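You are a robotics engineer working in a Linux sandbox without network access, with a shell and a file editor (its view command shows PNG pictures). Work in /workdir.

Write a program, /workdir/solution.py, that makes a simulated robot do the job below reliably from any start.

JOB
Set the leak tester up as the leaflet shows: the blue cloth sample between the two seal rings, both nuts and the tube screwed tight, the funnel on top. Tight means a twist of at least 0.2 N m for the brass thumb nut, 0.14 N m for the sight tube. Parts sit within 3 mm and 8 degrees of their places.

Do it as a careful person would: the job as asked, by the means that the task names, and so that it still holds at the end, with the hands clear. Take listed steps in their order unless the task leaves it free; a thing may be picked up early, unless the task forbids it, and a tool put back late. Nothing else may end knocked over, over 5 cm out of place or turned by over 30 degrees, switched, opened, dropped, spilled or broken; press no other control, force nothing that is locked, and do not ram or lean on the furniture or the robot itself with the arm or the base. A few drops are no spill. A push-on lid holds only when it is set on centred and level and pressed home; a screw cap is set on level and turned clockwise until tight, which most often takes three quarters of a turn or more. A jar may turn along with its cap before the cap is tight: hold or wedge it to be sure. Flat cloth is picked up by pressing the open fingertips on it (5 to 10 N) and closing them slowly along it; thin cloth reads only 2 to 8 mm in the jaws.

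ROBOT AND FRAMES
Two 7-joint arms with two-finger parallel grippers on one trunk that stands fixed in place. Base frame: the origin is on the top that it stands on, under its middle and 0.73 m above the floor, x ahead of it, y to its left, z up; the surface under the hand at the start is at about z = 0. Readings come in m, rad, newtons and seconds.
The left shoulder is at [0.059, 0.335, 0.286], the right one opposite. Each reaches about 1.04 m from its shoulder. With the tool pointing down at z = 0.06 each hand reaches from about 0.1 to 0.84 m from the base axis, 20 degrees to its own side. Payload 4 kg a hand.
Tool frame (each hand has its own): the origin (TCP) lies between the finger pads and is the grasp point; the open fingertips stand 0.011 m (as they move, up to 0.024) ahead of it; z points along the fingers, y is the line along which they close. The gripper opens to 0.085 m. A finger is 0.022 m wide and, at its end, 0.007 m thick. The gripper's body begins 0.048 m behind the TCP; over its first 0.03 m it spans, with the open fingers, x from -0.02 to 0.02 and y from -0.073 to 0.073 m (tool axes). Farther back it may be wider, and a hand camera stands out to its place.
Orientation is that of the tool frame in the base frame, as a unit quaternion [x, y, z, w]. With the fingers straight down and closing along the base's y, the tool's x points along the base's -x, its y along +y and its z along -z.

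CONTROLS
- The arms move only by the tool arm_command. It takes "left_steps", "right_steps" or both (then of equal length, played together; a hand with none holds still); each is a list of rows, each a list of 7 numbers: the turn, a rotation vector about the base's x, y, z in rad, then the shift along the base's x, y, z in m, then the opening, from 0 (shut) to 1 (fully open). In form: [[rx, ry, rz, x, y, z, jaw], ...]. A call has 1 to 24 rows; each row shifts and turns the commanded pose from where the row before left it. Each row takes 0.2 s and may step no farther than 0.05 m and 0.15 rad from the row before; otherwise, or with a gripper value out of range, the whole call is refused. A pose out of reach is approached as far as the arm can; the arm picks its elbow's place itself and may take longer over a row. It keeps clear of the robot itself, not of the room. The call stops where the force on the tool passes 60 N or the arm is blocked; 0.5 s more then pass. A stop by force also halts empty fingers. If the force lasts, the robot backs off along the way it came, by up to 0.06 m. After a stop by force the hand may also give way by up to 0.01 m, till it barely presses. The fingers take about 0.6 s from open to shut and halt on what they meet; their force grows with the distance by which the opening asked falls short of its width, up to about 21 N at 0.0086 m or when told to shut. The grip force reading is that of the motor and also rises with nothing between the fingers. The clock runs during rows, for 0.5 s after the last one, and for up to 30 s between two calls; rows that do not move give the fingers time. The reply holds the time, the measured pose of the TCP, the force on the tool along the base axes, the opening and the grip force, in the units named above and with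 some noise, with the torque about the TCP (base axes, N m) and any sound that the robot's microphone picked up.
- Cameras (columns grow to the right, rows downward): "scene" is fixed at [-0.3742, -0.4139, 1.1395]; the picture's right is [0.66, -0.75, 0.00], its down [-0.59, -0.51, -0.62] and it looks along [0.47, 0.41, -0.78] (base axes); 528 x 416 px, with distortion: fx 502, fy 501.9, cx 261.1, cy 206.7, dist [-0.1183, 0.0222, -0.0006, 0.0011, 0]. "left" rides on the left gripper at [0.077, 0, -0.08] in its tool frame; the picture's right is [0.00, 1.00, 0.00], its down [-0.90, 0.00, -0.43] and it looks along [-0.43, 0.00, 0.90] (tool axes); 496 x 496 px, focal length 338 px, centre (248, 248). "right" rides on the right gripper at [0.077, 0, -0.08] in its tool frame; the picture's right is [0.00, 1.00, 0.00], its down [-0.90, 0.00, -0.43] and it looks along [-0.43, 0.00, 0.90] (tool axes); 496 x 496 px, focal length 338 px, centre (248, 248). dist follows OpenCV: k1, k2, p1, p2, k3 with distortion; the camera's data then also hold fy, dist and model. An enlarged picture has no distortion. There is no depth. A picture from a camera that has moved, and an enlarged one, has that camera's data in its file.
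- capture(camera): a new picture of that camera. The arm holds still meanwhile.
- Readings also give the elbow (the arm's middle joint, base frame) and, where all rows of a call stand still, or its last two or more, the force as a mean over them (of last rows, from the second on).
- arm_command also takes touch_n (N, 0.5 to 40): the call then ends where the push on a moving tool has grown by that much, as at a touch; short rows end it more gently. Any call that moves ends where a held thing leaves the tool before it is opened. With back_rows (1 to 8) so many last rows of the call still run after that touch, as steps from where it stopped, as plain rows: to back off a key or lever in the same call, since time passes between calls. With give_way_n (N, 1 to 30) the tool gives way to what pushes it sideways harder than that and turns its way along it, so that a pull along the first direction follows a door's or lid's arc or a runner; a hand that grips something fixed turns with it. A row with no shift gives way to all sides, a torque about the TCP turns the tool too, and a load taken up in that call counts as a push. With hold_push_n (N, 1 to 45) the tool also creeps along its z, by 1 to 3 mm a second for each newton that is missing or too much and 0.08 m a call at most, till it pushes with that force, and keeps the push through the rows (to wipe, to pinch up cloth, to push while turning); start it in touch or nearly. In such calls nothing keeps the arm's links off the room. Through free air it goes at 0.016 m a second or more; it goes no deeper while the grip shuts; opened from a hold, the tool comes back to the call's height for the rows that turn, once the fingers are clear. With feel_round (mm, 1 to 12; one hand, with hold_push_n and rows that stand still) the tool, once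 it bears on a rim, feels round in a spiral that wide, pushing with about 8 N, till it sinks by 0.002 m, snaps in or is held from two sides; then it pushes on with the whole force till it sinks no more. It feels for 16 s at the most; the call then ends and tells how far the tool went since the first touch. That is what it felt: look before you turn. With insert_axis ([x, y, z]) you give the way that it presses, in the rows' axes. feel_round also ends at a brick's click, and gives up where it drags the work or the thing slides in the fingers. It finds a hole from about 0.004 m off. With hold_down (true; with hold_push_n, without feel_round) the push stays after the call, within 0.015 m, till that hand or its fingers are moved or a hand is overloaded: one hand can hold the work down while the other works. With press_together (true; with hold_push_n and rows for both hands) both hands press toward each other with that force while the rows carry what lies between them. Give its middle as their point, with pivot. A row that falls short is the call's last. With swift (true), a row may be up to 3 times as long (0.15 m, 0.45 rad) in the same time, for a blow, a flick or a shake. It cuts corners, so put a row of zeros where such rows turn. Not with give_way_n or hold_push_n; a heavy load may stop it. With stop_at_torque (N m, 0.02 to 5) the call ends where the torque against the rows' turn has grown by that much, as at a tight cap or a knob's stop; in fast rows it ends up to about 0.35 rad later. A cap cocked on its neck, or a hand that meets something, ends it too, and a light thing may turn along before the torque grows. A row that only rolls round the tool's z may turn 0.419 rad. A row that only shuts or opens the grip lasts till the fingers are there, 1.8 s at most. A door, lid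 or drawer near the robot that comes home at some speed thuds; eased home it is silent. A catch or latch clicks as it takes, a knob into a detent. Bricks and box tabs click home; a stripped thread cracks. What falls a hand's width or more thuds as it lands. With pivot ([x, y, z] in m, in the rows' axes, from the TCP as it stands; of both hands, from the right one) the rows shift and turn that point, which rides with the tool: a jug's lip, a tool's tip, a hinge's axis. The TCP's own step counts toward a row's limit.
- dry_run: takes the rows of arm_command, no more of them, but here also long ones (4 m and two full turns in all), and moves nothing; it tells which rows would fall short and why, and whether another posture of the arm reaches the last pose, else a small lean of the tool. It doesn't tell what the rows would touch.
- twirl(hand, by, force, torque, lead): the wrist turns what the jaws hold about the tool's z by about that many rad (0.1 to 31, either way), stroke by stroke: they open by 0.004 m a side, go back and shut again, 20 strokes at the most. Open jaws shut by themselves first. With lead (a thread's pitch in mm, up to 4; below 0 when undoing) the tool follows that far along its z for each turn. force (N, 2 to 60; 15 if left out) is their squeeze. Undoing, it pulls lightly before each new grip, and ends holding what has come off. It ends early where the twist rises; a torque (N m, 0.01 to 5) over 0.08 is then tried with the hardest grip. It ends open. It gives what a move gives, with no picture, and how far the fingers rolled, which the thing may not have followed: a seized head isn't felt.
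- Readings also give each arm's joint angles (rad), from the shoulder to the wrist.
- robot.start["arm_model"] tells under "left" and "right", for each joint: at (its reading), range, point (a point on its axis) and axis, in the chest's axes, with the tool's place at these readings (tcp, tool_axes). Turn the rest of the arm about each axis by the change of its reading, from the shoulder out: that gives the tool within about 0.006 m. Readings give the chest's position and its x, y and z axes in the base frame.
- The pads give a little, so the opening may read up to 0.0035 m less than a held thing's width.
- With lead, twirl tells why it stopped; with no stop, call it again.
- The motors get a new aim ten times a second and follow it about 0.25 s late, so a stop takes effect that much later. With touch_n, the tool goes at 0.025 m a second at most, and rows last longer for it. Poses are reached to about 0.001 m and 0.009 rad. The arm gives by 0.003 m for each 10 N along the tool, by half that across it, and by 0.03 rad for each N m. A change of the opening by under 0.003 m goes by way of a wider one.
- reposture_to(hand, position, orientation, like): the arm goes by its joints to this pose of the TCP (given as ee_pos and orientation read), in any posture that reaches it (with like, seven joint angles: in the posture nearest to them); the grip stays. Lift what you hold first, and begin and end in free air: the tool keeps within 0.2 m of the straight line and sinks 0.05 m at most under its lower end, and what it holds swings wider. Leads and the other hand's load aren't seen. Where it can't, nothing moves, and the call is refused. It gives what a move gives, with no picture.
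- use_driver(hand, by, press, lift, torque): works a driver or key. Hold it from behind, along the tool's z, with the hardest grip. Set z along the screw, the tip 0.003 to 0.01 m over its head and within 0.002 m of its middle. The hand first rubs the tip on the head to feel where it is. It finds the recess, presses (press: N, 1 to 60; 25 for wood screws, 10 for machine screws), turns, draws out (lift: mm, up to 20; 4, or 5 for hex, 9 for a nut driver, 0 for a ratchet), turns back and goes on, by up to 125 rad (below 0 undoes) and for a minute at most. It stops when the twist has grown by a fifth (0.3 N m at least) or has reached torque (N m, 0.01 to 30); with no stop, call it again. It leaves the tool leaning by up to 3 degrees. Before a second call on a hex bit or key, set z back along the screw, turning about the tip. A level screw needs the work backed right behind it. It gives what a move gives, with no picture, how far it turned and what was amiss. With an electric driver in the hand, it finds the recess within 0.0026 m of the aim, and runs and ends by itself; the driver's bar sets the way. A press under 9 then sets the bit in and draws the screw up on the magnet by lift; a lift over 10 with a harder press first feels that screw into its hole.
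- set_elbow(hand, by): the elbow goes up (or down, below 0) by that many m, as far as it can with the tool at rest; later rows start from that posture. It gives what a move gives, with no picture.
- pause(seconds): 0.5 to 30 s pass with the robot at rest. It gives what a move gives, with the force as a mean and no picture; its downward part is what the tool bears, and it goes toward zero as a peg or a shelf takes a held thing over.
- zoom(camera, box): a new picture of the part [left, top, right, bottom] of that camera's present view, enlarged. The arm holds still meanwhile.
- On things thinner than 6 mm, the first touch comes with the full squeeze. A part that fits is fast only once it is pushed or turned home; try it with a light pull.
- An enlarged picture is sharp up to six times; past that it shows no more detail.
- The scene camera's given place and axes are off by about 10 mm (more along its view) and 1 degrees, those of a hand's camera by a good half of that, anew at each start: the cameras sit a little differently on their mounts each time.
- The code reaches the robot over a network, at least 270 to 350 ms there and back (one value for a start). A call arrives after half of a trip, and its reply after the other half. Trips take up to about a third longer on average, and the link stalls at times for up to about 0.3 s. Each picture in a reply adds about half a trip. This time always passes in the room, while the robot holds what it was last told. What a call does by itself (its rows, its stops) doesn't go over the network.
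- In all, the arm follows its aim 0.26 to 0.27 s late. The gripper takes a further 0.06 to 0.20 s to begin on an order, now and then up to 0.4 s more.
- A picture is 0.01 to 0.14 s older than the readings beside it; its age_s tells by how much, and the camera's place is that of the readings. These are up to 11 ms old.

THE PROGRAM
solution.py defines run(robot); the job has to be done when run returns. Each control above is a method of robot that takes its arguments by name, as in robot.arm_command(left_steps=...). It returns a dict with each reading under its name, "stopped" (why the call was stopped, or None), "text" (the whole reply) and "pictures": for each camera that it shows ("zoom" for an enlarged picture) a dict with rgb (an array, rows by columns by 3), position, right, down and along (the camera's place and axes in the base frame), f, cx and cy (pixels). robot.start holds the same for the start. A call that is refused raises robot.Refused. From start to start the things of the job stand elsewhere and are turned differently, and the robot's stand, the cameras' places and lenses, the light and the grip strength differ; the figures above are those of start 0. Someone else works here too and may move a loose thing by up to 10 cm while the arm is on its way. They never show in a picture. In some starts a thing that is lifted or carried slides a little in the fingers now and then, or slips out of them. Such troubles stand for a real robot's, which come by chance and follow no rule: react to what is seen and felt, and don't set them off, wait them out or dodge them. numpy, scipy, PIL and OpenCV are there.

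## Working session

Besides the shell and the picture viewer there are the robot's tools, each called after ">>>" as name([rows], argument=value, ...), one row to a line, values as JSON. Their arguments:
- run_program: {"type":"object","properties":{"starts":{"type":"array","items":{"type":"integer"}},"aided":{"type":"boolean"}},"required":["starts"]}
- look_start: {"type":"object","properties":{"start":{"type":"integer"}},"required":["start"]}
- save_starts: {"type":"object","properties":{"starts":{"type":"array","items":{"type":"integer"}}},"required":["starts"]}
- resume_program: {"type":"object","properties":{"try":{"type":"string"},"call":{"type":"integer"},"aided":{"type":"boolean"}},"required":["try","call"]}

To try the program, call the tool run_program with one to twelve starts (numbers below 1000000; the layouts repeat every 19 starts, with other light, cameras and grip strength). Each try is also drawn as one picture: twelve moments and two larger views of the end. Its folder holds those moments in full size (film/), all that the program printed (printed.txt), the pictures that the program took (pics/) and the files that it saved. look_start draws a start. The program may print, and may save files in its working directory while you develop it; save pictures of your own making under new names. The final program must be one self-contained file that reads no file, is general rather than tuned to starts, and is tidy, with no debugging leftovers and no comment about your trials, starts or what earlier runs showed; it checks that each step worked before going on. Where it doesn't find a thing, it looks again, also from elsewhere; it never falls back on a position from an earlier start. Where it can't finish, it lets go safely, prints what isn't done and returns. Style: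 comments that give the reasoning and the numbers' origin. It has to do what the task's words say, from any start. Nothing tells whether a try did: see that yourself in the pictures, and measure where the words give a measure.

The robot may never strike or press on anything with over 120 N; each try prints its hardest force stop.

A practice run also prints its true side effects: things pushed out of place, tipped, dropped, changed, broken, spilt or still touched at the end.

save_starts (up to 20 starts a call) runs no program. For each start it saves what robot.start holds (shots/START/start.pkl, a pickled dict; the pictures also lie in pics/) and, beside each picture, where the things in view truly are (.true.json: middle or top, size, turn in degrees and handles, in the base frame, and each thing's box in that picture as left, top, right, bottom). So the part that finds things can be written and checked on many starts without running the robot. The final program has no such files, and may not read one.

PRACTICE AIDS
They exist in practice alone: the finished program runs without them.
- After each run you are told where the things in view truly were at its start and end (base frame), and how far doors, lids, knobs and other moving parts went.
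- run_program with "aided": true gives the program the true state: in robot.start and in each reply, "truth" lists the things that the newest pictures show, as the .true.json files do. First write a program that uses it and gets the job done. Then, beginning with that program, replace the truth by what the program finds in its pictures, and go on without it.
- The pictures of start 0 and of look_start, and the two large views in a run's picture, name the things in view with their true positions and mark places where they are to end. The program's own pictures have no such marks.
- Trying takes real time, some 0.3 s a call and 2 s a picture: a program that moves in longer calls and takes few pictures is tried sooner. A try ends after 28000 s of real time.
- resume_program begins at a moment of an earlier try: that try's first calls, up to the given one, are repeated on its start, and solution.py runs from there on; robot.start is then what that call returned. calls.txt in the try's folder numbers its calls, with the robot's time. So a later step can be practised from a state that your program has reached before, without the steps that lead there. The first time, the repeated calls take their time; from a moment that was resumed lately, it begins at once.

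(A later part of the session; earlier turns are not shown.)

```bash
cd /workdir; cat src/g_job.py | head -520
```

```text
# ---------------------------------------------------------------- the job

class Step(typing.NamedTuple):
    """A step of the leaflet; lengths in mm, heights above the table."""
    name: str
    x: float            # along the base
    seat: float         # the part's underside when it is home
    entry: float        # the top of what guides it there
    guide: str
    start: float = 0    # for a screwed part: its underside where the thread takes
    pitch: float = 0
    twist: float = 0    # to tighten it with (N m): half again what the job asks for


STEPS = [
    Step('drip cup', 0, 15, 21, 'base'),
    Step('spacer post', -STUD, 15, 98, 'base'),
    Step('spacer post', STUD, 15, 98, 'base'),
    Step('pinned plate', 0, 55, 98, 'base'),
    Step('seal ring', 0, 64, 77.5, 'pinned plate'),
    Step('sample hoop', 0, 69, 77.5, 'pinned plate'),
    Step('seal ring', 0, 74, 77.5, 'pinned plate'),
    Step('socket plate', 0, 79, 98, 'base'),
    Step('thumb nut', -STUD, 88, 98, 'base', 93.6, 1, 0.3),
    Step('thumb nut', STUD, 88, 98, 'base', 93.6, 1, 0.3),
    Step('sight tube', 0, 88, 100, 'socket plate', 93.6, 2, 0.21),
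    Step('funnel', 0, 212, 228, 'sight tube'),
]
WANTED = collections.Counter(['leaflet', 'base', 'parts board', *(step.name for step in STEPS)])
# Where the hands look for things: arm, azimuth from its shoulder (outward positive), the wrist's radius, lean.
LOOKOUTS = [(1, -0.8, 0.26, 0.25), (1, -0.1, 0.26, 0.25), (0, -0.7, 0.26, 0.25), (0, 0.0, 0.26, 0.25), (0, 0.7, 0.26, 0.25),
            (0, 1.2, 0.27, 0.0), (0, 0.3, 0.42, 0.25), (0, -0.3, 0.42, 0.25), (0, -1.2, 0.27, 0.0),
            (1, -1.2, 0.27, 0.0), (1, -0.5, 0.42, 0.25), (1, 0.5, 0.27, 0.1)]


class Job:
    def __init__(self, robot):
        self.robot = robot
        self.arms = [Arm(robot, 'left'), Arm(robot, 'right')]
        self.bench = Bench([(0, 0), *(arm.shoulder for arm in self.arms)])
        self.arm = self.arms[0]     # the one at work
        self.part = None            # the thing it works on
        self.plan = None            # how
        self.in_hand = None         # that thing's pose in the tool's frame, while it is held
        self.fitted = {}            # step: its part on the tester
        self.tight = set()          # the steps whose part has been screwed tight

    # -- getting about

    def held(self):
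        return [self.part] if self.in_hand else []

    def clearance(self, poses):
        space, gap = Space(self.bench, *self.held()), max(self.arm.gap, self.arm.jaw * FULL_GAP)
        return (space.clearance(pose, gap, self.in_hand and (self.part.shape, self.in_hand)) for pose in poses)

    def travel(self, goal):
        """Takes the lowest route that is clear, so that a part that slips out has not far to fall."""
        arm, asked = self.arm, 0
        if abs(arm.joints[2]) > 0.9 and arm.pose.p[2] > 0.28 and not self.in_hand:
            if next(self.clearance([arm.pose.moved(Z * -0.05)])) > 0.05:     # the tool may sink that far meanwhile
                arm.unwind()
        ends = list(zip((arm.pose, goal), self.clearance((arm.pose, goal))))
        for height, pull_in in itertools.product(min(arm.pose.p[2], goal.p[2]) + np.arange(12) * 0.03, (0, 0.08, -0.06)):
            route = arm.route(arm.pose, goal, height, pull_in)
            margins = [min(0.018, *(clear - 3 * MM + 0.1 * length((pose.p - end.p)[:2]) for end, clear in ends))
                       for pose in route]
            if asked < 6 and all(clear > margin for clear, margin in zip(self.clearance(route), margins)):
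                asked += 1
                if arm.can_follow(route):
                    arm.follow(route)
                    if length(arm.pose.p - goal.p) >= 0.01: dev('SHORT', ((arm.pose.p - goal.p) * 1e3).round(), arm.text[:150])  # DEV
                    return not arm.stopped and length(arm.pose.p - goal.p) < 0.01
        return False

    def travel_near(self, poses, margin=0.02):
        """Goes to the first of these poses that is possible."""
        poses = [pose for pose in poses if self.arm.strain(pose) < math.inf]
        return any(clear > margin and self.travel(pose) for pose, clear in zip(poses, self.clearance(poses)))

    def go(self, goal):
        if not self.travel(goal):
            self.arm.failures.append(goal)
            raise Trouble(f'the {self.arm.side} hand finds no way to {goal.p.round(2)}')

    def above(self, pose, least=RISE):
        """The nearest pose over this one at which the hand and its load are well clear of everything."""
        poses = [pose.moved(way_out(pose) * (least + more)) for more in np.arange(0, 0.1, 0.015)]
        clear = (p for p, room in zip(poses, self.clearance(poses)) if room > 0.01 and self.arm.strain(p) < math.inf)
        return next(clear, poses[0])

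    def rise(self, least=RISE):
        self.arm.straight(self.above(self.arm.pose, least), step=0.012)

    def sticks(self, force):
        """Lifts the part a little; returns whether it resists that with that force."""
        self.arm.straight(self.arm.pose.moved(way_out(self.arm.pose) * 0.012), touch_n=force)
        return bool(self.arm.stopped)

    def park(self, arm):
        """Moves the arm to its own side, as far round as the wall allows."""
        if not arm.parked:
            self.arm = arm
            self.travel_near([arm.posed(a * arm.outward, 0.28, 0.3, arm.outward) for a in np.arange(1.0, -0.5, -0.2)], 0.03)
            arm.parked = True

    def use(self, arm):
        self.park(self.arms[arm is self.arms[0]])
        self.arm, arm.parked = arm, False

    # -- looking for things

    def look_at(self, point, distance, twist, aside=0.0, half_width=None):
        """A picture of the point from high up (the tube may stand anywhere), near that twist if the arm can."""
        options = []
        for more, lean in itertools.product(np.arange(-3, 4) * 0.4, (0.0, 0.25, -0.25, 0.5)):
            tool = Pose(R=tool_axes(bearing(point - self.arm.shoulder) - twist - more, lean))
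            tool = tool.moved(point - (tool * CAMERA)((aside, -0.1 * distance, distance)))
            options.append((abs(more) + abs(lean) + self.arm.strain(tool), tool))
        if self.travel_near([tool for _, tool in sorted(options, key=lambda option: option[0]) if tool.p[2] > 0.19]):
            return [self.arm.look(point if half_width else None, half_width)]
        return []

    def look_round(self, lookouts, offset=0.0):
        views = []
        for index, azimuth, radius, lean in lookouts:
            self.use(self.arms[index])
            azimuth = (azimuth - offset) * self.arm.outward
            pointing = heading(azimuth) * math.sin(lean) - Z * math.cos(lean)
            if self.travel_near([self.arm.posed(azimuth, radius, 0.31, 0.0, pointing)]):
                views.append(self.arm.look())
        return views

    def chart(self, views):
        return Chart(views, [(t.shape, t.pose) for t in self.bench.things if t.name in ('leaflet', 'column')])

    def recognise(self, views, names=tuple(LOOKS)):
        """Looks in the pictures for what is missing of these; returns whether all is there now."""
        chart = self.chart(views)
        for name in names:
            if len(self.bench.all(name)) < WANTED[name]:
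                find(self.bench, chart, name, WANTED[name] - len(self.bench.all(name)))
                dev('find', name, [(t.middle.round(3), round(t.pose.axis[2], 2), round(t.dev[0], 2)) for t in self.bench.all(name) if not t.fitted])  # DEV
        return all(len(self.bench.all(name)) == WANTED[name] for name in names)

    def survey(self):
        """Finds the leaflet first, since it tells where the wall is, then the base, then all the rest."""
        TAG[0] = 'start'  # DEV
        views = [arm.view(self.robot.start['pictures'][arm.side]) for arm in self.arms]
        TAG[0] = 'survey'  # DEV
        for self.arm in self.arms:
            if not self.recognise(views, ['leaflet']):
                for azimuth in (bearing(self.arm.wrist(self.arm.pose)), -0.7 * self.arm.outward):
                    if self.travel_near([self.arm.posed(azimuth, 0.27, 0.33)]):
                        views.append(self.arm.look())
        views += self.look_round(LOOKOUTS[:5])
        if not self.recognise(views, ['leaflet', 'base']):
            views += self.look_round(LOOKOUTS, 0.3)
            self.recognise(views, ['leaflet', 'base'])
        if not self.bench.one('base'):
            raise Trouble('the base is nowhere to be seen')
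        TAG[0] = 'calib'  # DEV
        for arm in self.arms:
            self.calibrate(arm, [view for view in views if view.mount is arm.mount])
        for leaflet in self.bench.all('leaflet'):
            likeness(self.bench, leaflet, views)
        TAG[0] = 'survey2'  # DEV
        self.recognise(views + self.look_round(LOOKOUTS[:4:-1]))

    def calibrate(self, arm, views):
        """The cameras sit some 5 mm off their given places. The base, seen from all round, tells how."""
        self.use(arm)
        for more in (0.0, 0.4):
            for twist, distance, aside in ((-1.6, 0.3, 0.06), (-0.5, 0.36, -0.09), (0.5, 0.3, 0.08), (1.6, 0.3, -0.05)):
                views += self.look_at(self.bench.one('base').pose(Z * 0.03), distance, twist + more, aside, 0.125)
            fit = calibrate(self.bench, views)
            dev('calib', arm.side, len(views), (arm.mount * 1e3).round(1), round(fit, 2))  # DEV
            if fit > 0.7:
                return
            arm.mount[:] = 0
        raise Trouble(f'the {arm.side} camera does not show the base as it should')

    def close_views(self, point):
        return [view for twist in (-0.9, 0.9) for view in self.look_at(point * (1, 1, 0) + Z * 0.02, 0.36, twist)]

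    def review(self, views):
        """Follows up the loose things that these pictures should show and don't: they have been moved."""
        for thing in self.bench.others(*self.bench.tester(), *self.held()):
            known = thing.pose
            if thing.name in LOOKS and showing(self.bench, thing, views) and likeness(self.bench, thing, views) < 0.6:
                dev('doubt', thing.name)  # DEV
                self.bench.things.remove(thing)
                if not self.recognise(views, [thing.name]):
                    self.bench.things.append(thing)     # till it is seen elsewhere, keep clear of its place
            thing.pose = known

    def examine(self, suspect):
        """Looks at a suspect from three sides; returns (likeness, thing) for what is there."""
        views, enlarged = [], []
        for arm in sorted(self.arms, key=lambda arm: abs(length((suspect.middle - arm.shoulder)[:2]) - 0.38) + 0.1 * arm.parked):
            for twist in (-1.2, 0.0, 1.2) if len(views) < 2 else ():
                self.use(arm)
                for view in self.look_at(suspect.middle, 0.3, twist):
                    views.append(view)
                    enlarged.append(arm.look(suspect.middle, suspect.shape.size / 2 + 0.03))
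        return identify(self.bench, suspect, views, enlarged) if views else (0.0, suspect)

    def seek(self, step):
        """Looks for the step's part: where it was last, then all round, then all round from other places."""
        TAG[0] = 'seek'  # DEV
        views = self.close_views(self.part.middle) if self.part else []
        self.part, found = None, []
        for offset, enough in ((None, 0.7), (0.0, 0.65), (0.3, 0.55))[not views:]:
            if offset is not None:
                views += self.look_round(LOOKOUTS, offset)
                self.review(views)
            if self.fell_into_place(step, views):
                return
            for suspect in suspects(self.bench, self.chart(views), step.name)[:2 if offset is None else 4]:
                if all(match < 0.85 and length((suspect.middle - thing.middle)[:2]) > 0.01 for match, thing in found):
                    found.append(self.examine(suspect))
                    dev('examined', suspect.middle.round(3), found[-1][1].middle.round(3), found[-1][1].pose.axis.round(2), round(found[-1][0], 2))  # DEV
            if found and ranked(found)[0][0] > enough:
                self.bench.things.append(ranked(found)[0][1])
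                return
        if all(thing.fitted for thing in self.bench.all(step.name)):
            raise Lost(f'the {step.name} is nowhere to be seen')

    def fell_into_place(self, step, views):
        thing = Thing(step.name, standing(self.seat(step), (step.start or step.seat) * MM))
        thing.fitted, expected = True, thing.pose
        if likeness(self.bench, thing, views) < 0.8 or not near(thing.pose, expected):
            return False
        self.bench.things.append(thing)
        self.fitted[step] = thing
        return True

    # -- handling

    def beside(self, hover):
        """Poses near this one that give a second angle of view."""
        shifts = [hover.R @ shift * (1, 1, 0) + Z * 0.02 for shift in (Y * 0.07, Y * -0.07, X * 0.06, X * -0.06)]
        shifts[:2] = sorted(shifts[:2], key=lambda shift: length(hover.p + shift - self.arm.pose.p))
        return [hover.moved(shift) for shift in (*shifts, Z * 0.08)]

    def reach(self, grip, play):
        """Measures the part from close by and brings the open fingers round it."""
        arm, thing = self.arm, self.part
        arm.jaw = min(1.0, (width(thing.name) + play) / FULL_GAP)
        out, half_width = way_out(thing.pose * grip), thing.shape.size / 2 + 0.012
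        hover = self.above(thing.pose * grip)
        views = [arm.look(thing.middle, half_width)] if self.travel_near(self.beside(hover), 0.015) else []
        self.go(hover)
        views.append(arm.look(thing.middle, half_width))
        pose, match = locate(self.bench, thing, views, 0.012)
        dev('found', ((pose.p - thing.pose.p) * 1e3).round(1), 'z %.1f' % (pose.p[2] * 1e3), pose.axis.round(2), round(match, 2))  # DEV
        if match < 0.3:
            raise Trouble(f'the {thing.name} is not where it was')
        thing.pose = pose
        grasp = pose * grip
        arm.settle(grasp.moved(out * (hover.p - grasp.p)[2] / out[2]), 1.5 * MM, 5 * MM)
        arm.straight(grasp.moved(out * 2 * MM), touch_n=5)
        if length(arm.pose.p - grasp.p) > (4 if arm.stopped else 6) * MM:
            arm.failures.append(grasp)
            raise Trouble(f'the fingers were held up on their way to the {thing.name}')
        arm.settle(grasp, 0.4 * MM, 0.5 * MM)

    def pick(self):
        arm, thing, planned = self.arm, self.part, self.plan.grip.inverse()
        self.reach(self.plan.grip, self.plan.play)
        seen = arm.pose.inverse() * thing.pose
        arm.open_to(0)
        dev('gap %.1f' % (arm.gap * 1e3), ((seen.p - planned.p) * 1e3).round(1), arm.force)  # DEV
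        if not -5 * MM < arm.gap - width(thing.name) < 2 * MM:
            raise Trouble(f'the fingers closed to {arm.gap / MM:.0f} mm and not on the {thing.name}')
        # Closing brings the part to the middle between the pads and squares it with them.
        self.in_hand = planned.moved((seen.p - planned.p) * (1, 0, 1))
        if self.sticks(12):
            self.in_hand = None
            raise Trouble(f'the {thing.name} is stuck')
        self.rise(RISE - 0.012)

    def look_at_part(self, pose):
        return self.arm.look(pose(self.part.shape.middle), self.part.shape.size / 2 + 0.008)

    def carried(self):
        return self.arm.pose * self.in_hand

    def check_hold(self, view):
        """Measures how the part sits in the fingers. It may have slid down or swung about the closing
        line, or have been pushed along the pads before they closed. Returns whether it was recognised."""
        body, start, (x, y, z) = [(self.part.shape, Pose())], self.carried(), self.arm.pose.R.T
        tips = Pose(self.arm.pose(Z * (fingertip(self.arm.gap) - 4 * MM)))

        def judged(pose):
            return search([view], body, [pose], 0, 1)[0], pose

        match, pose = judged(refine([view], body, start, freedoms([x * MM, y * 0.3 * MM, z * 0.3 * MM], [y * 0.01]))[0])
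        guesses = [tips.moved(Z * -down, y * angle) * tips.inverse() * start
                   for down in np.arange(0, 0.016, 0.001) for angle in np.arange(-5, 6) * 0.06]
        guesses += [start.moved(np.cross(y, Z) * way) for way in np.arange(-0.5, 0.5, 0.01) * self.part.shape.size]
        free = freedoms([x * 2 * MM, y * 0.3 * MM, z * 2 * MM], [y * 0.05])
        slid = judged(refine([view], body, search([view], body, guesses, 0, 1)[1], free)[0])
        dev('hold', (start.local(pose.p) * 1e3).round(1), round(match, 2))  # DEV
        if slid[0] > match + 0.07: dev('slid', (start.local(slid[1].p) * 1e3).round(1), turn_of(start.R.T @ slid[1].R)[1].round(2), round(slid[0], 2))  # DEV
        if slid[0] > match + 0.17:      # by chance it scores up to 0.12 better
            match, pose = slid
        self.in_hand = self.arm.pose.inverse() * pose
        return match > 0.3

    def check_tester(self, views, span=0.006):
        """Measures where the tester stands now; returns whether the pictures show it there."""
        base, parts = self.bench.one('base').pose, self.bench.tester()
        bodies = [(t.shape, base.inverse() * t.pose) for t in parts]
        others = self.bench.bodies(*parts, *self.held()) + [(t.shape, self.carried()) for t in self.held()]
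        _, pose = search(views, bodies, [base * level(0, 0, 0, a * span) for a in (0, -5, 5)], span, span / 10, others)
        pose, fit = refine(views, bodies, pose, freedoms([X * 0.01, Y * 0.01], [Z * 0.02]), others)
        dev('tester', ((pose.p - base.p) * 1e3)[:2].round(1), '%.3f' % wrap(pose.yaw - base.yaw), round(fit, 2))  # DEV
        if fit > 0.5:
            self.move_tester(pose)
        return fit > 0.5

    def move_tester(self, pose):
        change = pose * self.bench.one('base').pose.inverse()
        for part in self.bench.tester():
            part.pose = change * part.pose

    def find_tester(self):
        """Looks for the tester afresh, in case it has been moved."""
        TAG[0] = 'seek tester'  # DEV
        base = self.bench.one('base').pose
        views = self.close_views(base.p)
        rest = Bench([])
        rest.things = self.bench.others(*self.bench.tester(), *self.held())
        find(rest, Chart(views, []), 'base', 1)
        for found in rest.all('base'):
            self.move_tester(min(found.pose, found.pose * level(0, 0, 0, math.pi), key=lambda p: abs(wrap(p.yaw - base.yaw))))
        self.check_tester(views)

    def seat(self, step):
        guide, base = self.bench.one(step.guide), self.bench.one('base').pose
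        centre = guide.pose((0, 0, guide.shape.high[2]))
        return level(*centre[:2], step.seat * MM, base.yaw) * level(step.x * MM, 0)

    def press_down(self, floor, push=4):
        """Lets the hand creep down, which holds its line better than rows do, till the part is borne.

        Returns how far above that floor it then is. The creep is 1.6 mm a row.
        """
        arm = self.arm
        for _ in range(5):
            before = self.carried().p[2]
            arm.play(arm.still(int(np.clip(4 + (before - floor) / (1.6 * MM), 4, 24))), hold_push_n=push, insert_axis=[0, 0, -1])
            now = self.carried().p[2]
            if arm.stopped or arm.force[2] > push / 2 or before - now < 0.5 * MM or now < floor - 4 * MM:
                break
        dev('press %.1f' % (now * 1e3), arm.force)  # DEV
        return now - floor

    def let_go(self, play):
        self.part.pose, self.in_hand = self.carried(), None
        self.arm.open_to(width(self.part.name) + play)

    def stand_down(self, planner, rest):
        """Leaves the part on a free spot of the table."""
        arm, thing = self.arm, self.part
        _, end = planner.spot_for(arm, self.in_hand.inverse(), rest)
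        if not end:
            raise Trouble(f'there is no free spot for the {thing.name}')
        self.go(end.moved(Z * 0.04) * self.in_hand.inverse())
        self.check_hold(self.look_at_part(self.carried()))
        above = end.moved(Z * 8 * MM) * self.in_hand.inverse()
        arm.straight(above, touch_n=5)
        if not arm.stopped:
            arm.settle(above, 2 * MM, 3 * MM)
        self.press_down(end.p[2], 3)
        self.let_go(WIDE if thing.pose.axis[2] > 0.9 else NARROW)
        thing.pose = at_rest(self.bench, thing, thing.pose)
        self.rise()

    def drag(self, planner):
        """Draws a part that is hemmed in toward free room."""
        way = planner.drag()
        if way:
            arm, tool, shift = way
            self.use(arm)
            arm.jaw = 0.01
            self.go(self.above(tool, 0.03))
            arm.straight(tool.moved(Z * -self.part.shape.size), touch_n=4)
            if arm.stopped:
                arm.straight(arm.pose.moved(shift), step=0.004, hold_push_n=6)
                self.part.pose = self.part.pose.moved(shift)
            self.rise()

    def fit(self, planner, step):
        """Puts the part in the hand onto the tester."""
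        arm, thing, end = self.arm, self.part, planner.seatings[self.arm][1]
        spin = self.seat(step).inverse() * end
        high, low = max(step.entry, 98) + 20, step.start or step.seat

        def tool_for(z):
            return standing(self.seat(step) * spin, z * MM) * self.in_hand.inverse()

        # A plate or the funnel hides its seat from right above.
        views = []
        if thing.shape.size > 0.08 and step.name != 'sight tube' and self.travel_near(self.beside(tool_for(high)), 0.015):
            views.append(arm.look(self.seat(step).p, 0.11))
            there = self.check_tester(views)
        self.go(tool_for(high))
        view = arm.look(self.seat(step).p + Z * 0.02 if not views else self.carried()(thing.shape.middle), 0.09)
        if not self.check_hold(view) or length((self.in_hand.p - grip_on(step.name).inverse().p)[:2]) > 0.012:
            raise Trouble(f'the {step.name} sits badly in the fingers')
        if not (there if views else self.check_tester([view])):
            self.find_tester()
            self.go(tool_for(high))
        arm.settle(tool_for(high), 1.5 * MM, 5 * MM)
        arm.straight(tool_for(step.entry + 5), step=0.012)
        arm.settle(tool_for(step.entry + 5), 0.35 * MM, 1.5 * MM)
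        short = self.press_down(low * MM)
        if short > 2 * MM and step.twist:       # a thread's first turn catches on the rim; a twist lets it drop in
            arm.play([[0, 0, -0.15, 0, 0, 0, 0]] * 5 + arm.still(2), hold_push_n=4, insert_axis=[0, 0, -1])
            short = self.press_down(low * MM)
        if short > 2 * MM:
            arm.play(arm.still(2), hold_push_n=8, feel_round=3)
            short = self.press_down(low * MM)
        if abs(short) > 2.5 * MM:
            arm.failures.append(arm.pose)
            raise Trouble(f'the {step.name} stops {short / MM:.0f} mm above its place')
        if step.twist:
            thing.pose, thing.fitted = standing(self.seat(step), low * MM), True
            self.fitted[step], self.in_hand = thing, None
            self.twirl(step)
        else:
            self.let_go(NARROW)
            thing.pose, thing.fitted = self.seat(step) * spin, True
            self.rise(max(RISE, (high - step.seat) * MM))
            self.check_seat(step)

    def check_seat(self, step):
        thing = self.part
        free = freedoms([X * 2 * MM, Y * 2 * MM], [X * 0.003, Y * 0.003, Z * 0.02])
        pose, fit = refine([self.look_at_part(thing.pose)], [(thing.shape, Pose())], thing.pose, free,
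                           self.bench.bodies(thing), COARSE + FINE)
        dev('seated', ((pose.p - thing.pose.p) * 1e3)[:2].round(1), round(fit, 2))  # DEV
        if fit < 0.45 or not near(pose, thing.pose):
            raise Trouble(f'the {step.name} does not sit as it should')
        thing.pose = pose
        self.fitted[step] = thing

    # -- threads

    def twirl(self, step):
        """Screws the part between the fingers down and lifts the hand off it.

        The socket plate rocks on the rings, so a nut stops as it meets the plate till the other nut is on.
        """
        arm, thing = self.arm, self.part
        alone = step.name == 'thumb nut' and sum(nut.fitted for nut in self.bench.all(step.name)) < 2
        lowest, total = step.seat - (0.2 if alone else 5), 0.0
        while (angle := (thing.pose.p[2] / MM - lowest) / step.pitch * 2 * math.pi) > 0.5 and step not in self.tight:
            reply = self.robot.twirl(hand=arm.side, by=min(angle, 31), torque=step.twist, lead=step.pitch)
            arm.read(reply)
            arm.jaw = min(1.0, arm.gap / FULL_GAP + 0.01)
            total += reply['fingers rolled']
            thing.pose = thing.pose.moved(Z * -max(reply['fingers rolled'], 0.3) / (2 * math.pi) * step.pitch * MM)
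            dev('twirl %.1f/%.1f' % ((arm.pose * grip_on(step.name).inverse()).p[2] * 1e3, thing.pose.p[2] * 1e3), (arm.stopped or '')[:70], round(reply['fingers rolled'], 1), reply['strokes'])  # DEV
            slips_at = re.search(r'at about ([\d.]+) N m', arm.stopped or '')
            if 'rose to the torque' in (arm.stopped or '') or slips_at and float(slips_at[1]) > 0.8 * step.twist:
                self.tight.add(step)
            elif arm.stopped:
                raise Trouble(f'turning the {step.name}: {arm.stopped}')
        if step in self.tight and thing.pose.p[2] > (step.seat + 2.5) * MM:
            self.undo(step)
            raise Trouble(f'the {step.name} binds before it is down')
        if total > 1.5:     # more than the pads' give: it has turned, which changes the load on the other nut
            self.tight -= {other for other in STEPS if other.name == step.name and other != step}
        if not (alone or step in self.tight):
            raise Trouble(f'the {step.name} turns without getting tight')
        arm.open_to(width(step.name) + WIDE)
        self.rise()
        self.check_seat(step)

    def undo(self, step):
        """Takes a part that has gone on crooked off its thread again."""
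        arm, thing = self.arm, self.part
        self.tight.discard(step)
        arm.read(self.robot.twirl(hand=arm.side, by=-20, torque=2 * step.twist, lead=-step.pitch))
        arm.open_to(0)
        if not self.sticks(8):
            thing.fitted, self.in_hand = False, grip_on(step.name).inverse()
            del self.fitted[step]

    def tighten(self, step, afresh):
        self.part = self.fitted[step]
        if afresh:
            self.find_tester()
        planner = Planner(self.bench, self.arms, self.part, self.part.pose)
        if not planner.takers:
            raise Trouble(f'no hand gets at the {step.name}')
        self.use(min(planner.takers, key=lambda arm: planner.seatings[arm][0] + 0.3 * arm.parked))
        dev('\n%d' % self.robot.clock, 'tighten', self.arm.side)  # DEV
        TAG[0] = 'tighten'  # DEV
        self.part.pose = planner.seatings[self.arm][1]
        self.reach(grip_on(step.name), WIDE)
        self.twirl(step)

    # -- a step

    def attempt(self, step, afresh):
        regrip = afresh and self.in_hand
        if not self.in_hand:
            if all(t.fitted for t in self.bench.all(step.name)) or self.part not in [None, *self.bench.things]:
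                self.seek(step)
                if step in self.fitted:
                    return
            plans = [(*Planner(self.bench, self.arms, t, self.seat(step)).best(), t)
                     for t in self.bench.all(step.name) if not t.fitted]
            cost, self.plan, self.part = min(plans, key=lambda plan: plan[0])
```

```bash
cd /workdir; sed -n 520,620p src/g_job.py; cat src/f_plan.py
```

```text
            cost, self.plan, self.part = min(plans, key=lambda plan: plan[0])
            if not self.plan:
                self.drag(Planner(self.bench, self.arms, self.part, self.seat(step)))
                raise Trouble(f'no hand can take the {step.name} where it lies')
            self.part.pose = self.plan.pose
            dev('\n%d' % self.robot.clock, step.name, self.plan.arm.side, 'relay' if self.plan.rest else '', 'cost %.1f lean %.1f' % (cost, turn_of(self.plan.grip.R @ DOWN)[1]), 'narrow' * (self.plan.play < WIDE))  # DEV
            self.use(self.plan.arm)
            TAG[0] = 'pick ' + step.name  # DEV
            self.pick()
        TAG[0] = 'place ' + step.name  # DEV
        self.part.pose = self.carried()
        planner = Planner(self.bench, self.arms, self.part, self.seat(step))
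        if self.plan.rest or regrip or self.arm not in planner.takers:
            self.stand_down(planner, self.plan.rest or resting(step.name, 0))
        else:
            self.fit(planner, step)

    def recover(self):
        """Gets the hand clear. A part that is neither in it nor on its thread may be anywhere now."""
        arm = self.arm
        if self.in_hand and arm.gap < EMPTY:
            self.part.pose, self.in_hand = self.carried(), None
        if not self.in_hand:
            arm.open_to(arm.gap + NARROW)
            if self.part in self.bench.things and self.part not in self.fitted.values():
                self.bench.things.remove(self.part)
        try:
            wound_up = abs(arm.joints[2]) > 1.5 and not self.in_hand      # it is unwound high up
            self.rise(max(0.03, (0.3 if wound_up else 0.17) - arm.pose.p[2]))
        except Trouble:
            self.recover()

    def persist(self, step, action, finished):
        """Repeats the action till the step is finished. After every second failure it is told to start afresh."""
        failures, afresh = 0, False
        for _ in range(14):
            try:
                if finished():
                    return
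                action(step, afresh)
                afresh = False
            except Trouble as trouble:
                print(f'{step.name}: {trouble}')
                NOTES.append(f'{self.robot.clock:.0f} {trouble}'.replace('the ', ''))  # DEV
                failures += 1
                afresh = failures % 2 == 0
                self.recover()
        if not finished():
            raise Lost(f'the {step.name} has failed {failures} times')

    def assemble(self):
        self.survey()
        for step in STEPS:
            self.part = None
            self.persist(step, self.attempt, lambda: step in self.fitted)
            screwed = [other for other in STEPS if other.twist and other.name == step.name]
            for other in screwed * 3 if step in screwed[-1:] else ():
                self.persist(other, self.tighten, lambda: other in self.tight)
            self.tight.update(screwed if step in screwed[-1:] else ())      # three rounds leave nothing to gain
        TAG[0] = 'end'  # DEV
        if not self.check_tester(self.close_views(self.bench.one('base').pose.p)):
            raise Lost('the finished tester does not look as it should')

    def clear_away(self):
        """Puts down what the hand still holds and takes both hands away from the tester."""
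        if self.in_hand:
            try:
                planner = Planner(self.bench, self.arms, self.part, self.part.pose)
                self.stand_down(planner, self.plan.rest or resting(self.part.name, 0))
            except Trouble:
                self.arm.straight(self.arm.pose.moved(Z * -self.arm.pose.p[2]), touch_n=3)
                self.let_go(WIDE)
                self.rise()
        for arm in self.arms:
            self.park(arm)

    def run(self):
        for stage in (self.assemble, self.clear_away):
            try:
                stage()
            except (Lost, Trouble, self.robot.Refused) as error:
                print(f'Stopped: {error}')
        left = [f'fit the {step.name}' for step in STEPS if step not in self.fitted]
        left += [f'tighten the {step.name}' for step in STEPS if step.twist and step not in self.tight]
        print('Not done: ' + ', '.join(left) if left else 'The leak tester is set up.')


class Lost(Exception):
    """The job can't go on."""


def near(pose, place):
    """Within what the job allows: 3 mm and 8 degrees."""
    return length(pose.p - place.p) < 3 * MM and pose.axis @ place.axis > math.cos(math.radians(8))


# ---------------------------------------------------------------- planning

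WIDE = 16 * MM          # the jaws open this much wider than the part to take it ...
NARROW = 8 * MM         # ... and this much on the tester, or where there is no room for more
RISE = 0.055            # the hand comes down from this height, and leaves so
PAD = 11 * MM           # half a finger's width
NO_WAY = math.inf, None
LEANS = np.arange(-31, 32) * 0.1
# Where else a long part can be gripped, from the usual place.
OFF_CENTRE = {'sight tube': (Z * -0.045, Z * -0.085), 'pinned plate': (X * 0.035, X * -0.035),
              'socket plate': (X * 0.035, X * -0.035)}


class Plan(typing.NamedTuple):
    arm: Arm
    pose: Pose          # the part's, among those in which it looks the same
    grip: Pose          # the tool in the part's frame
    play: float
    rest: Pose = None   # how it is to be left on a free spot, unless it is seated at once


def width(name):
    return GRIPS[name][0] * MM


def tilt_of(tool):
    return math.acos(np.clip(-tool.axis[2], -1, 1))


def way_out(tool):
    """Upward, as far as that keeps a part midway between the fingers."""
    return unit(Z - tool.R[:, 1] * tool.R[2, 1])


def grip_on(name, lean=0.0, rests=(), play=WIDE):
    """The tool's pose in the part's frame: it closes along the part's y and leans about that line.

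    It is drawn back till the fingertips clear the floor when the part rests in each of those poses.
    None if that leaves under 3 mm of the part's axis between the pads.
    """
    size, low, high, tips = np.array(GRIPS[name]) * MM
    R, end = tool_axes(0.0, lean), fingertip(size)
    grip = Pose(Z * (tips + PAD) + R[:, 2] * (PAD - end), R)
    if not rests:
        return grip
    corners = [(x, side * y / 2, fingertip(gap)) for x in (-PAD, PAD) for side in (-1, 1)
               for gap, y in ((size, size), (size + play, size + play + 14 * MM))]
    for pose in rests:
        out, floor = way_out(pose * grip), min((SHAPES[name].skin @ pose.R[2]).min(), 0) + pose.p[2]
        grip = grip.moved(out @ pose.R / out[2] * max(0, floor + 0.4 * MM - (pose * grip)(corners)[:, 2].min()))
    x, _, z = grip.local(np.outer(np.arange(low, high, MM), Z)).T
    return grip if ((abs(x) < PAD - MM) & (z < end) & (z > end - 0.035)).sum() >= 3 else None


def fouls_hand(name, grip):
    """Whether a part gripped like that would meet the hand behind the fingers."""
    return HAND_BODY.distance(grip.local(SHAPES[name].skin)) < 4 * MM


def too_low(tool):
    """Whether the hand leans so far that its body or camera would come near the table."""
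    return tool(HAND_BODY.corners)[:, 2].min() < 0.012


def spins(name, pose):
    """The poses in which the part looks the same; for a round one, beginning with its y level."""
    if 'plate' in name:
        return [pose, pose * level(0, 0, 0, math.pi)]
    return [pose * level(0, 0, 0, bearing(pose.R[2]) + i * math.pi / 12) for i in range(24)]


def cheapest(options, further=lambda way: 0):
    """The best of the options (cost, way) once further(way), which is slow to work out, is added."""
    best = NO_WAY
    for cost, way in sorted(options, key=lambda option: option[0]):
        if cost >= best[0]:
            break
        best = min(best, (cost + further(way), way), key=lambda option: option[0])
    return best


class Space:
    """The free space of the bench, with some things left out."""

    def __init__(self, bench, *without):
        self.points = np.vstack([pose(shape.skin) for shape, pose in bench.bodies(*without)])
        self.front = bench.front()

    def clearance(self, tool, gap, load=None, from_above=False):
        """Between the hand, with a load (shape, pose in the tool's frame), and the things or the wall.

        To a hand that comes from above, only what reaches higher than its fingertips matters.
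        """
        hand = hand_shape(round(gap / MM))
        corners = tool(hand.corners)
        clear = LEAFLET_DEPTH - self.front.local(corners)[:, 1].max() - 0.01 if self.front else 1.0
        points = self.points[self.points[:, 2] > corners[:, 2].min() - 0.3 * MM] if from_above else self.points
        for shape, pose in [(hand, tool)] + ([(load[0].crate, tool * load[1])] if load else []):
            local = pose.local(points)
            near = ((local > shape.low - 0.03) & (local < shape.high + 0.03)).all(1)
            clear = min(clear, shape.distance(local[near]))
        return clear

    def tightness(self, tool, gap):
        """What speaks against bringing the open hand down to this pose. The hand's shape is taken
        generously and it comes down by touch, so a graze is dear but not ruled out."""
        clear = min(self.clearance(tool.moved(way_out(tool) * h), gap, from_above=True) for h in (0, RISE / 2, RISE))
        return math.inf if clear < -1.5 * MM else 3 * max(0, 1 - clear / (12 * MM)) ** 2 + 8 * (clear < 1.5 * MM)


def effort(arm, tool):
    """What speaks against this pose for the arm."""
    return max(arm.strain(tool), arm.strain(tool.moved(Z * RISE))) + arm.misgivings(tool) + tilt_of(tool) ** 2


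class Planner:
    """Chooses how to bring a part to its seat.

    Parts go onto the tester with the fingers straight down. A part that no arm can both take and seat
    like that (it lies on its side, or too near one shoulder or too far from the other) is first stood
    on a free spot of the table. One that is upside down or hemmed in is laid on its side there before
    that (a plate: stood on its end), or if need be as it lies.
    """

    def __init__(self, bench, arms, thing, seat):
        self.bench, self.arms, self.thing, self.name = bench, arms, thing, thing.name
        self.space = Space(bench, thing)
        grip = grip_on(self.name)
        self.seatings = {arm: cheapest([(effort(arm, pose * grip), pose) for pose in spins(self.name, seat)],
                                       lambda pose: self.space.tightness(pose * grip, width(self.name) + NARROW))
                         for arm in arms}
        self.takers = [arm for arm in arms if self.seatings[arm][1]]
        self.upright, self.over = resting(self.name, 0), resting(self.name, math.pi)
        self.halfway = [resting(self.name, LOOKS[self.name].halfway) * level(0, 0, 0, a) for a in (0, math.pi)]

    def takings(self, at, leans, rest=None, play=WIDE, shifts=(0,)):
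        """The ways (cost, plan) to grip the part at that pose, as far as the table and the arms' joints go."""
        poses = [pose for pose in spins(self.name, at) if abs(pose.R[2, 1]) < 0.6]
        for lean in leans:
            usual = grip_on(self.name, lean)
            tilt = tilt_of(rest * usual) if rest else 0.0
            for pose in poses if tilt < 1.2 else ():
                middle = tilt_of(pose * usual) < 1.2 and grip_on(self.name, lean, (pose, rest or pose), play)
                for grip in [middle.moved(shift) for shift in shifts if middle]:
                    for arm in () if too_low(pose * grip) or too_low((rest or pose) * grip) else self.arms:
                        cost = effort(arm, pose * grip) + 2 * abs(pose.R[2, 1]) + tilt ** 2 + 0.3 * arm.parked
                        yield cost, Plan(arm, pose, grip, play, rest)

    def tightness(self, plan):
        if fouls_hand(self.name, plan.grip):
            return math.inf
        return self.space.tightness(plan.pose * plan.grip, width(self.name) + plan.play)

    def spots(self):
        """Free places where an arm that can seat the part can take it. Between the things there is table."""
        grid = np.array([(x, y, 0) for x in np.arange(0.1, 0.6, 0.025) for y in np.arange(-0.3, 0.5, 0.025)])
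        table = cv2.convexHull(self.space.points[:, :2].astype(np.float32))
        rooms = cKDTree(self.space.points[:, :2]).query(grid[:, :2])[0] - self.thing.shape.high[1]
        base, grip, spots = self.bench.one('base').pose.p, grip_on(self.name), []
        for p, room in zip(grid, rooms):
            if room > 0.025 and cv2.pointPolygonTest(table, p[:2], True) > 0.03:
                cost = min(effort(arm, level(*p, bearing(p - arm.shoulder)) * grip) for arm in self.takers or self.arms)
                spots.append((cost + 20 * max(0, 0.06 - room) + length(p - base) + length(p - self.thing.pose.p), p))
        return sorted(spots, key=lambda spot: spot[0])[:40]

    @functools.cache
    def places(self, rest):
        return [(cost, level(*p, i * math.pi / 6) * rest) for cost, p in self.spots for i in range(12)]

    @functools.cache
    def dead_end(self, pose):
        """Whether the part, left like that, could not well be turned on. A ring sinks flat by itself."""
        if pose.axis[2] > 0.9 or not LOOKS[self.name].tilts[1:]:
            return False
        onward = self.halfway if pose.axis[2] < -0.9 else [self.upright]
        ways = (way for rest in onward for way in self.takings(pose, LEANS, rest))
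        return not any(cost < 4 and cost + self.tightness(plan) < 4 for cost, plan in ways)

    def spot_for(self, arm, grip, rest):
        """The best free place to leave the part in that pose of rest: (cost, the part's pose)."""
        def tightness(end):
            gap, load = width(self.name) + WIDE, (self.thing.shape, grip.inverse())
            if self.space.clearance(end * grip, gap, load) < 0.015 or self.dead_end(end):
                return math.inf
            return self.space.tightness(end * grip, gap)

        options = [(cost + effort(arm, end * grip), end) for cost, end in self.places(rest)]
        return cheapest(sorted(options, key=lambda option: option[0])[:100], tightness)

    def relay(self, rests, *choices):
        """The best way to one of these poses of rest on a free spot."""
        def further(plan):
            cost = self.tightness(plan)
            return cost if cost == math.inf else cost + self.spot_for(plan.arm, plan.grip, plan.rest)[0]

        options = [option for rest in rests for option in self.takings(self.thing.pose, LEANS, rest, *choices)]
        reachable = sorted((option for option in options if option[0] < math.inf), key=lambda option: option[0])
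        free = (option for option in reachable if self.tightness(option[1]) < math.inf)
        return cheapest(itertools.islice(free, 12), further)

    def drag(self):
        """For a part that can't be gripped: which arm puts its shut fingers on its middle or into its bore,
        in which pose, and the shift that draws it farthest from the other things."""
        skin, others = self.thing.pose(self.thing.shape.skin), cKDTree(self.space.points)
        shift = max((heading(i * math.pi / 8) * 0.04 for i in range(16)),
                    key=lambda shift: sum(np.minimum(others.query(skin + shift * k)[0], 0.03).sum() for k in (0.3, 0.6, 1)))
        top = Pose((*self.thing.middle[:2], skin[:, 2].max() + fingertip(0)), DOWN)
        tools = [top.moved(0, Z * i * math.pi / 12) for i in range(24)]
        options = [(effort(arm, tool) + effort(arm, tool.moved(shift)), (arm, tool, shift)) for arm in self.arms for tool in tools]
        return cheapest(options, lambda way: sum(self.space.tightness(way[1].moved(shift * k), 0) for k in (0, 1)))[1]

    def best(self):
        """(cost, plan). Standing the part up counts 2 more; each handling before that, the 8 that it may cost."""
        options = [(cost + self.seatings[plan.arm][0] + (plan.play < WIDE), plan) for play in (WIDE, NARROW)
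                   for cost, plan in self.takings(self.thing.pose, [0.0], None, play)]
        best = cheapest(options, self.tightness)
        up, shifts = self.thing.pose.axis[2], (0, *OFF_CENTRE.get(self.name, ()))
        upright = [self.upright] if up > -0.5 else []
        for more, rests, *choices in ((2, upright), (4, upright, NARROW, shifts),
                                      (10, self.halfway if up < 0.8 else [], NARROW, shifts),
                                      (18, [self.over] if up < -0.5 else [], NARROW, shifts)):
            if best[0] > more + 1 and self.takers:
                cost, plan = self.relay(rests, *choices)
                best = cheapest([best, (cost + more, plan)])
        return best
```

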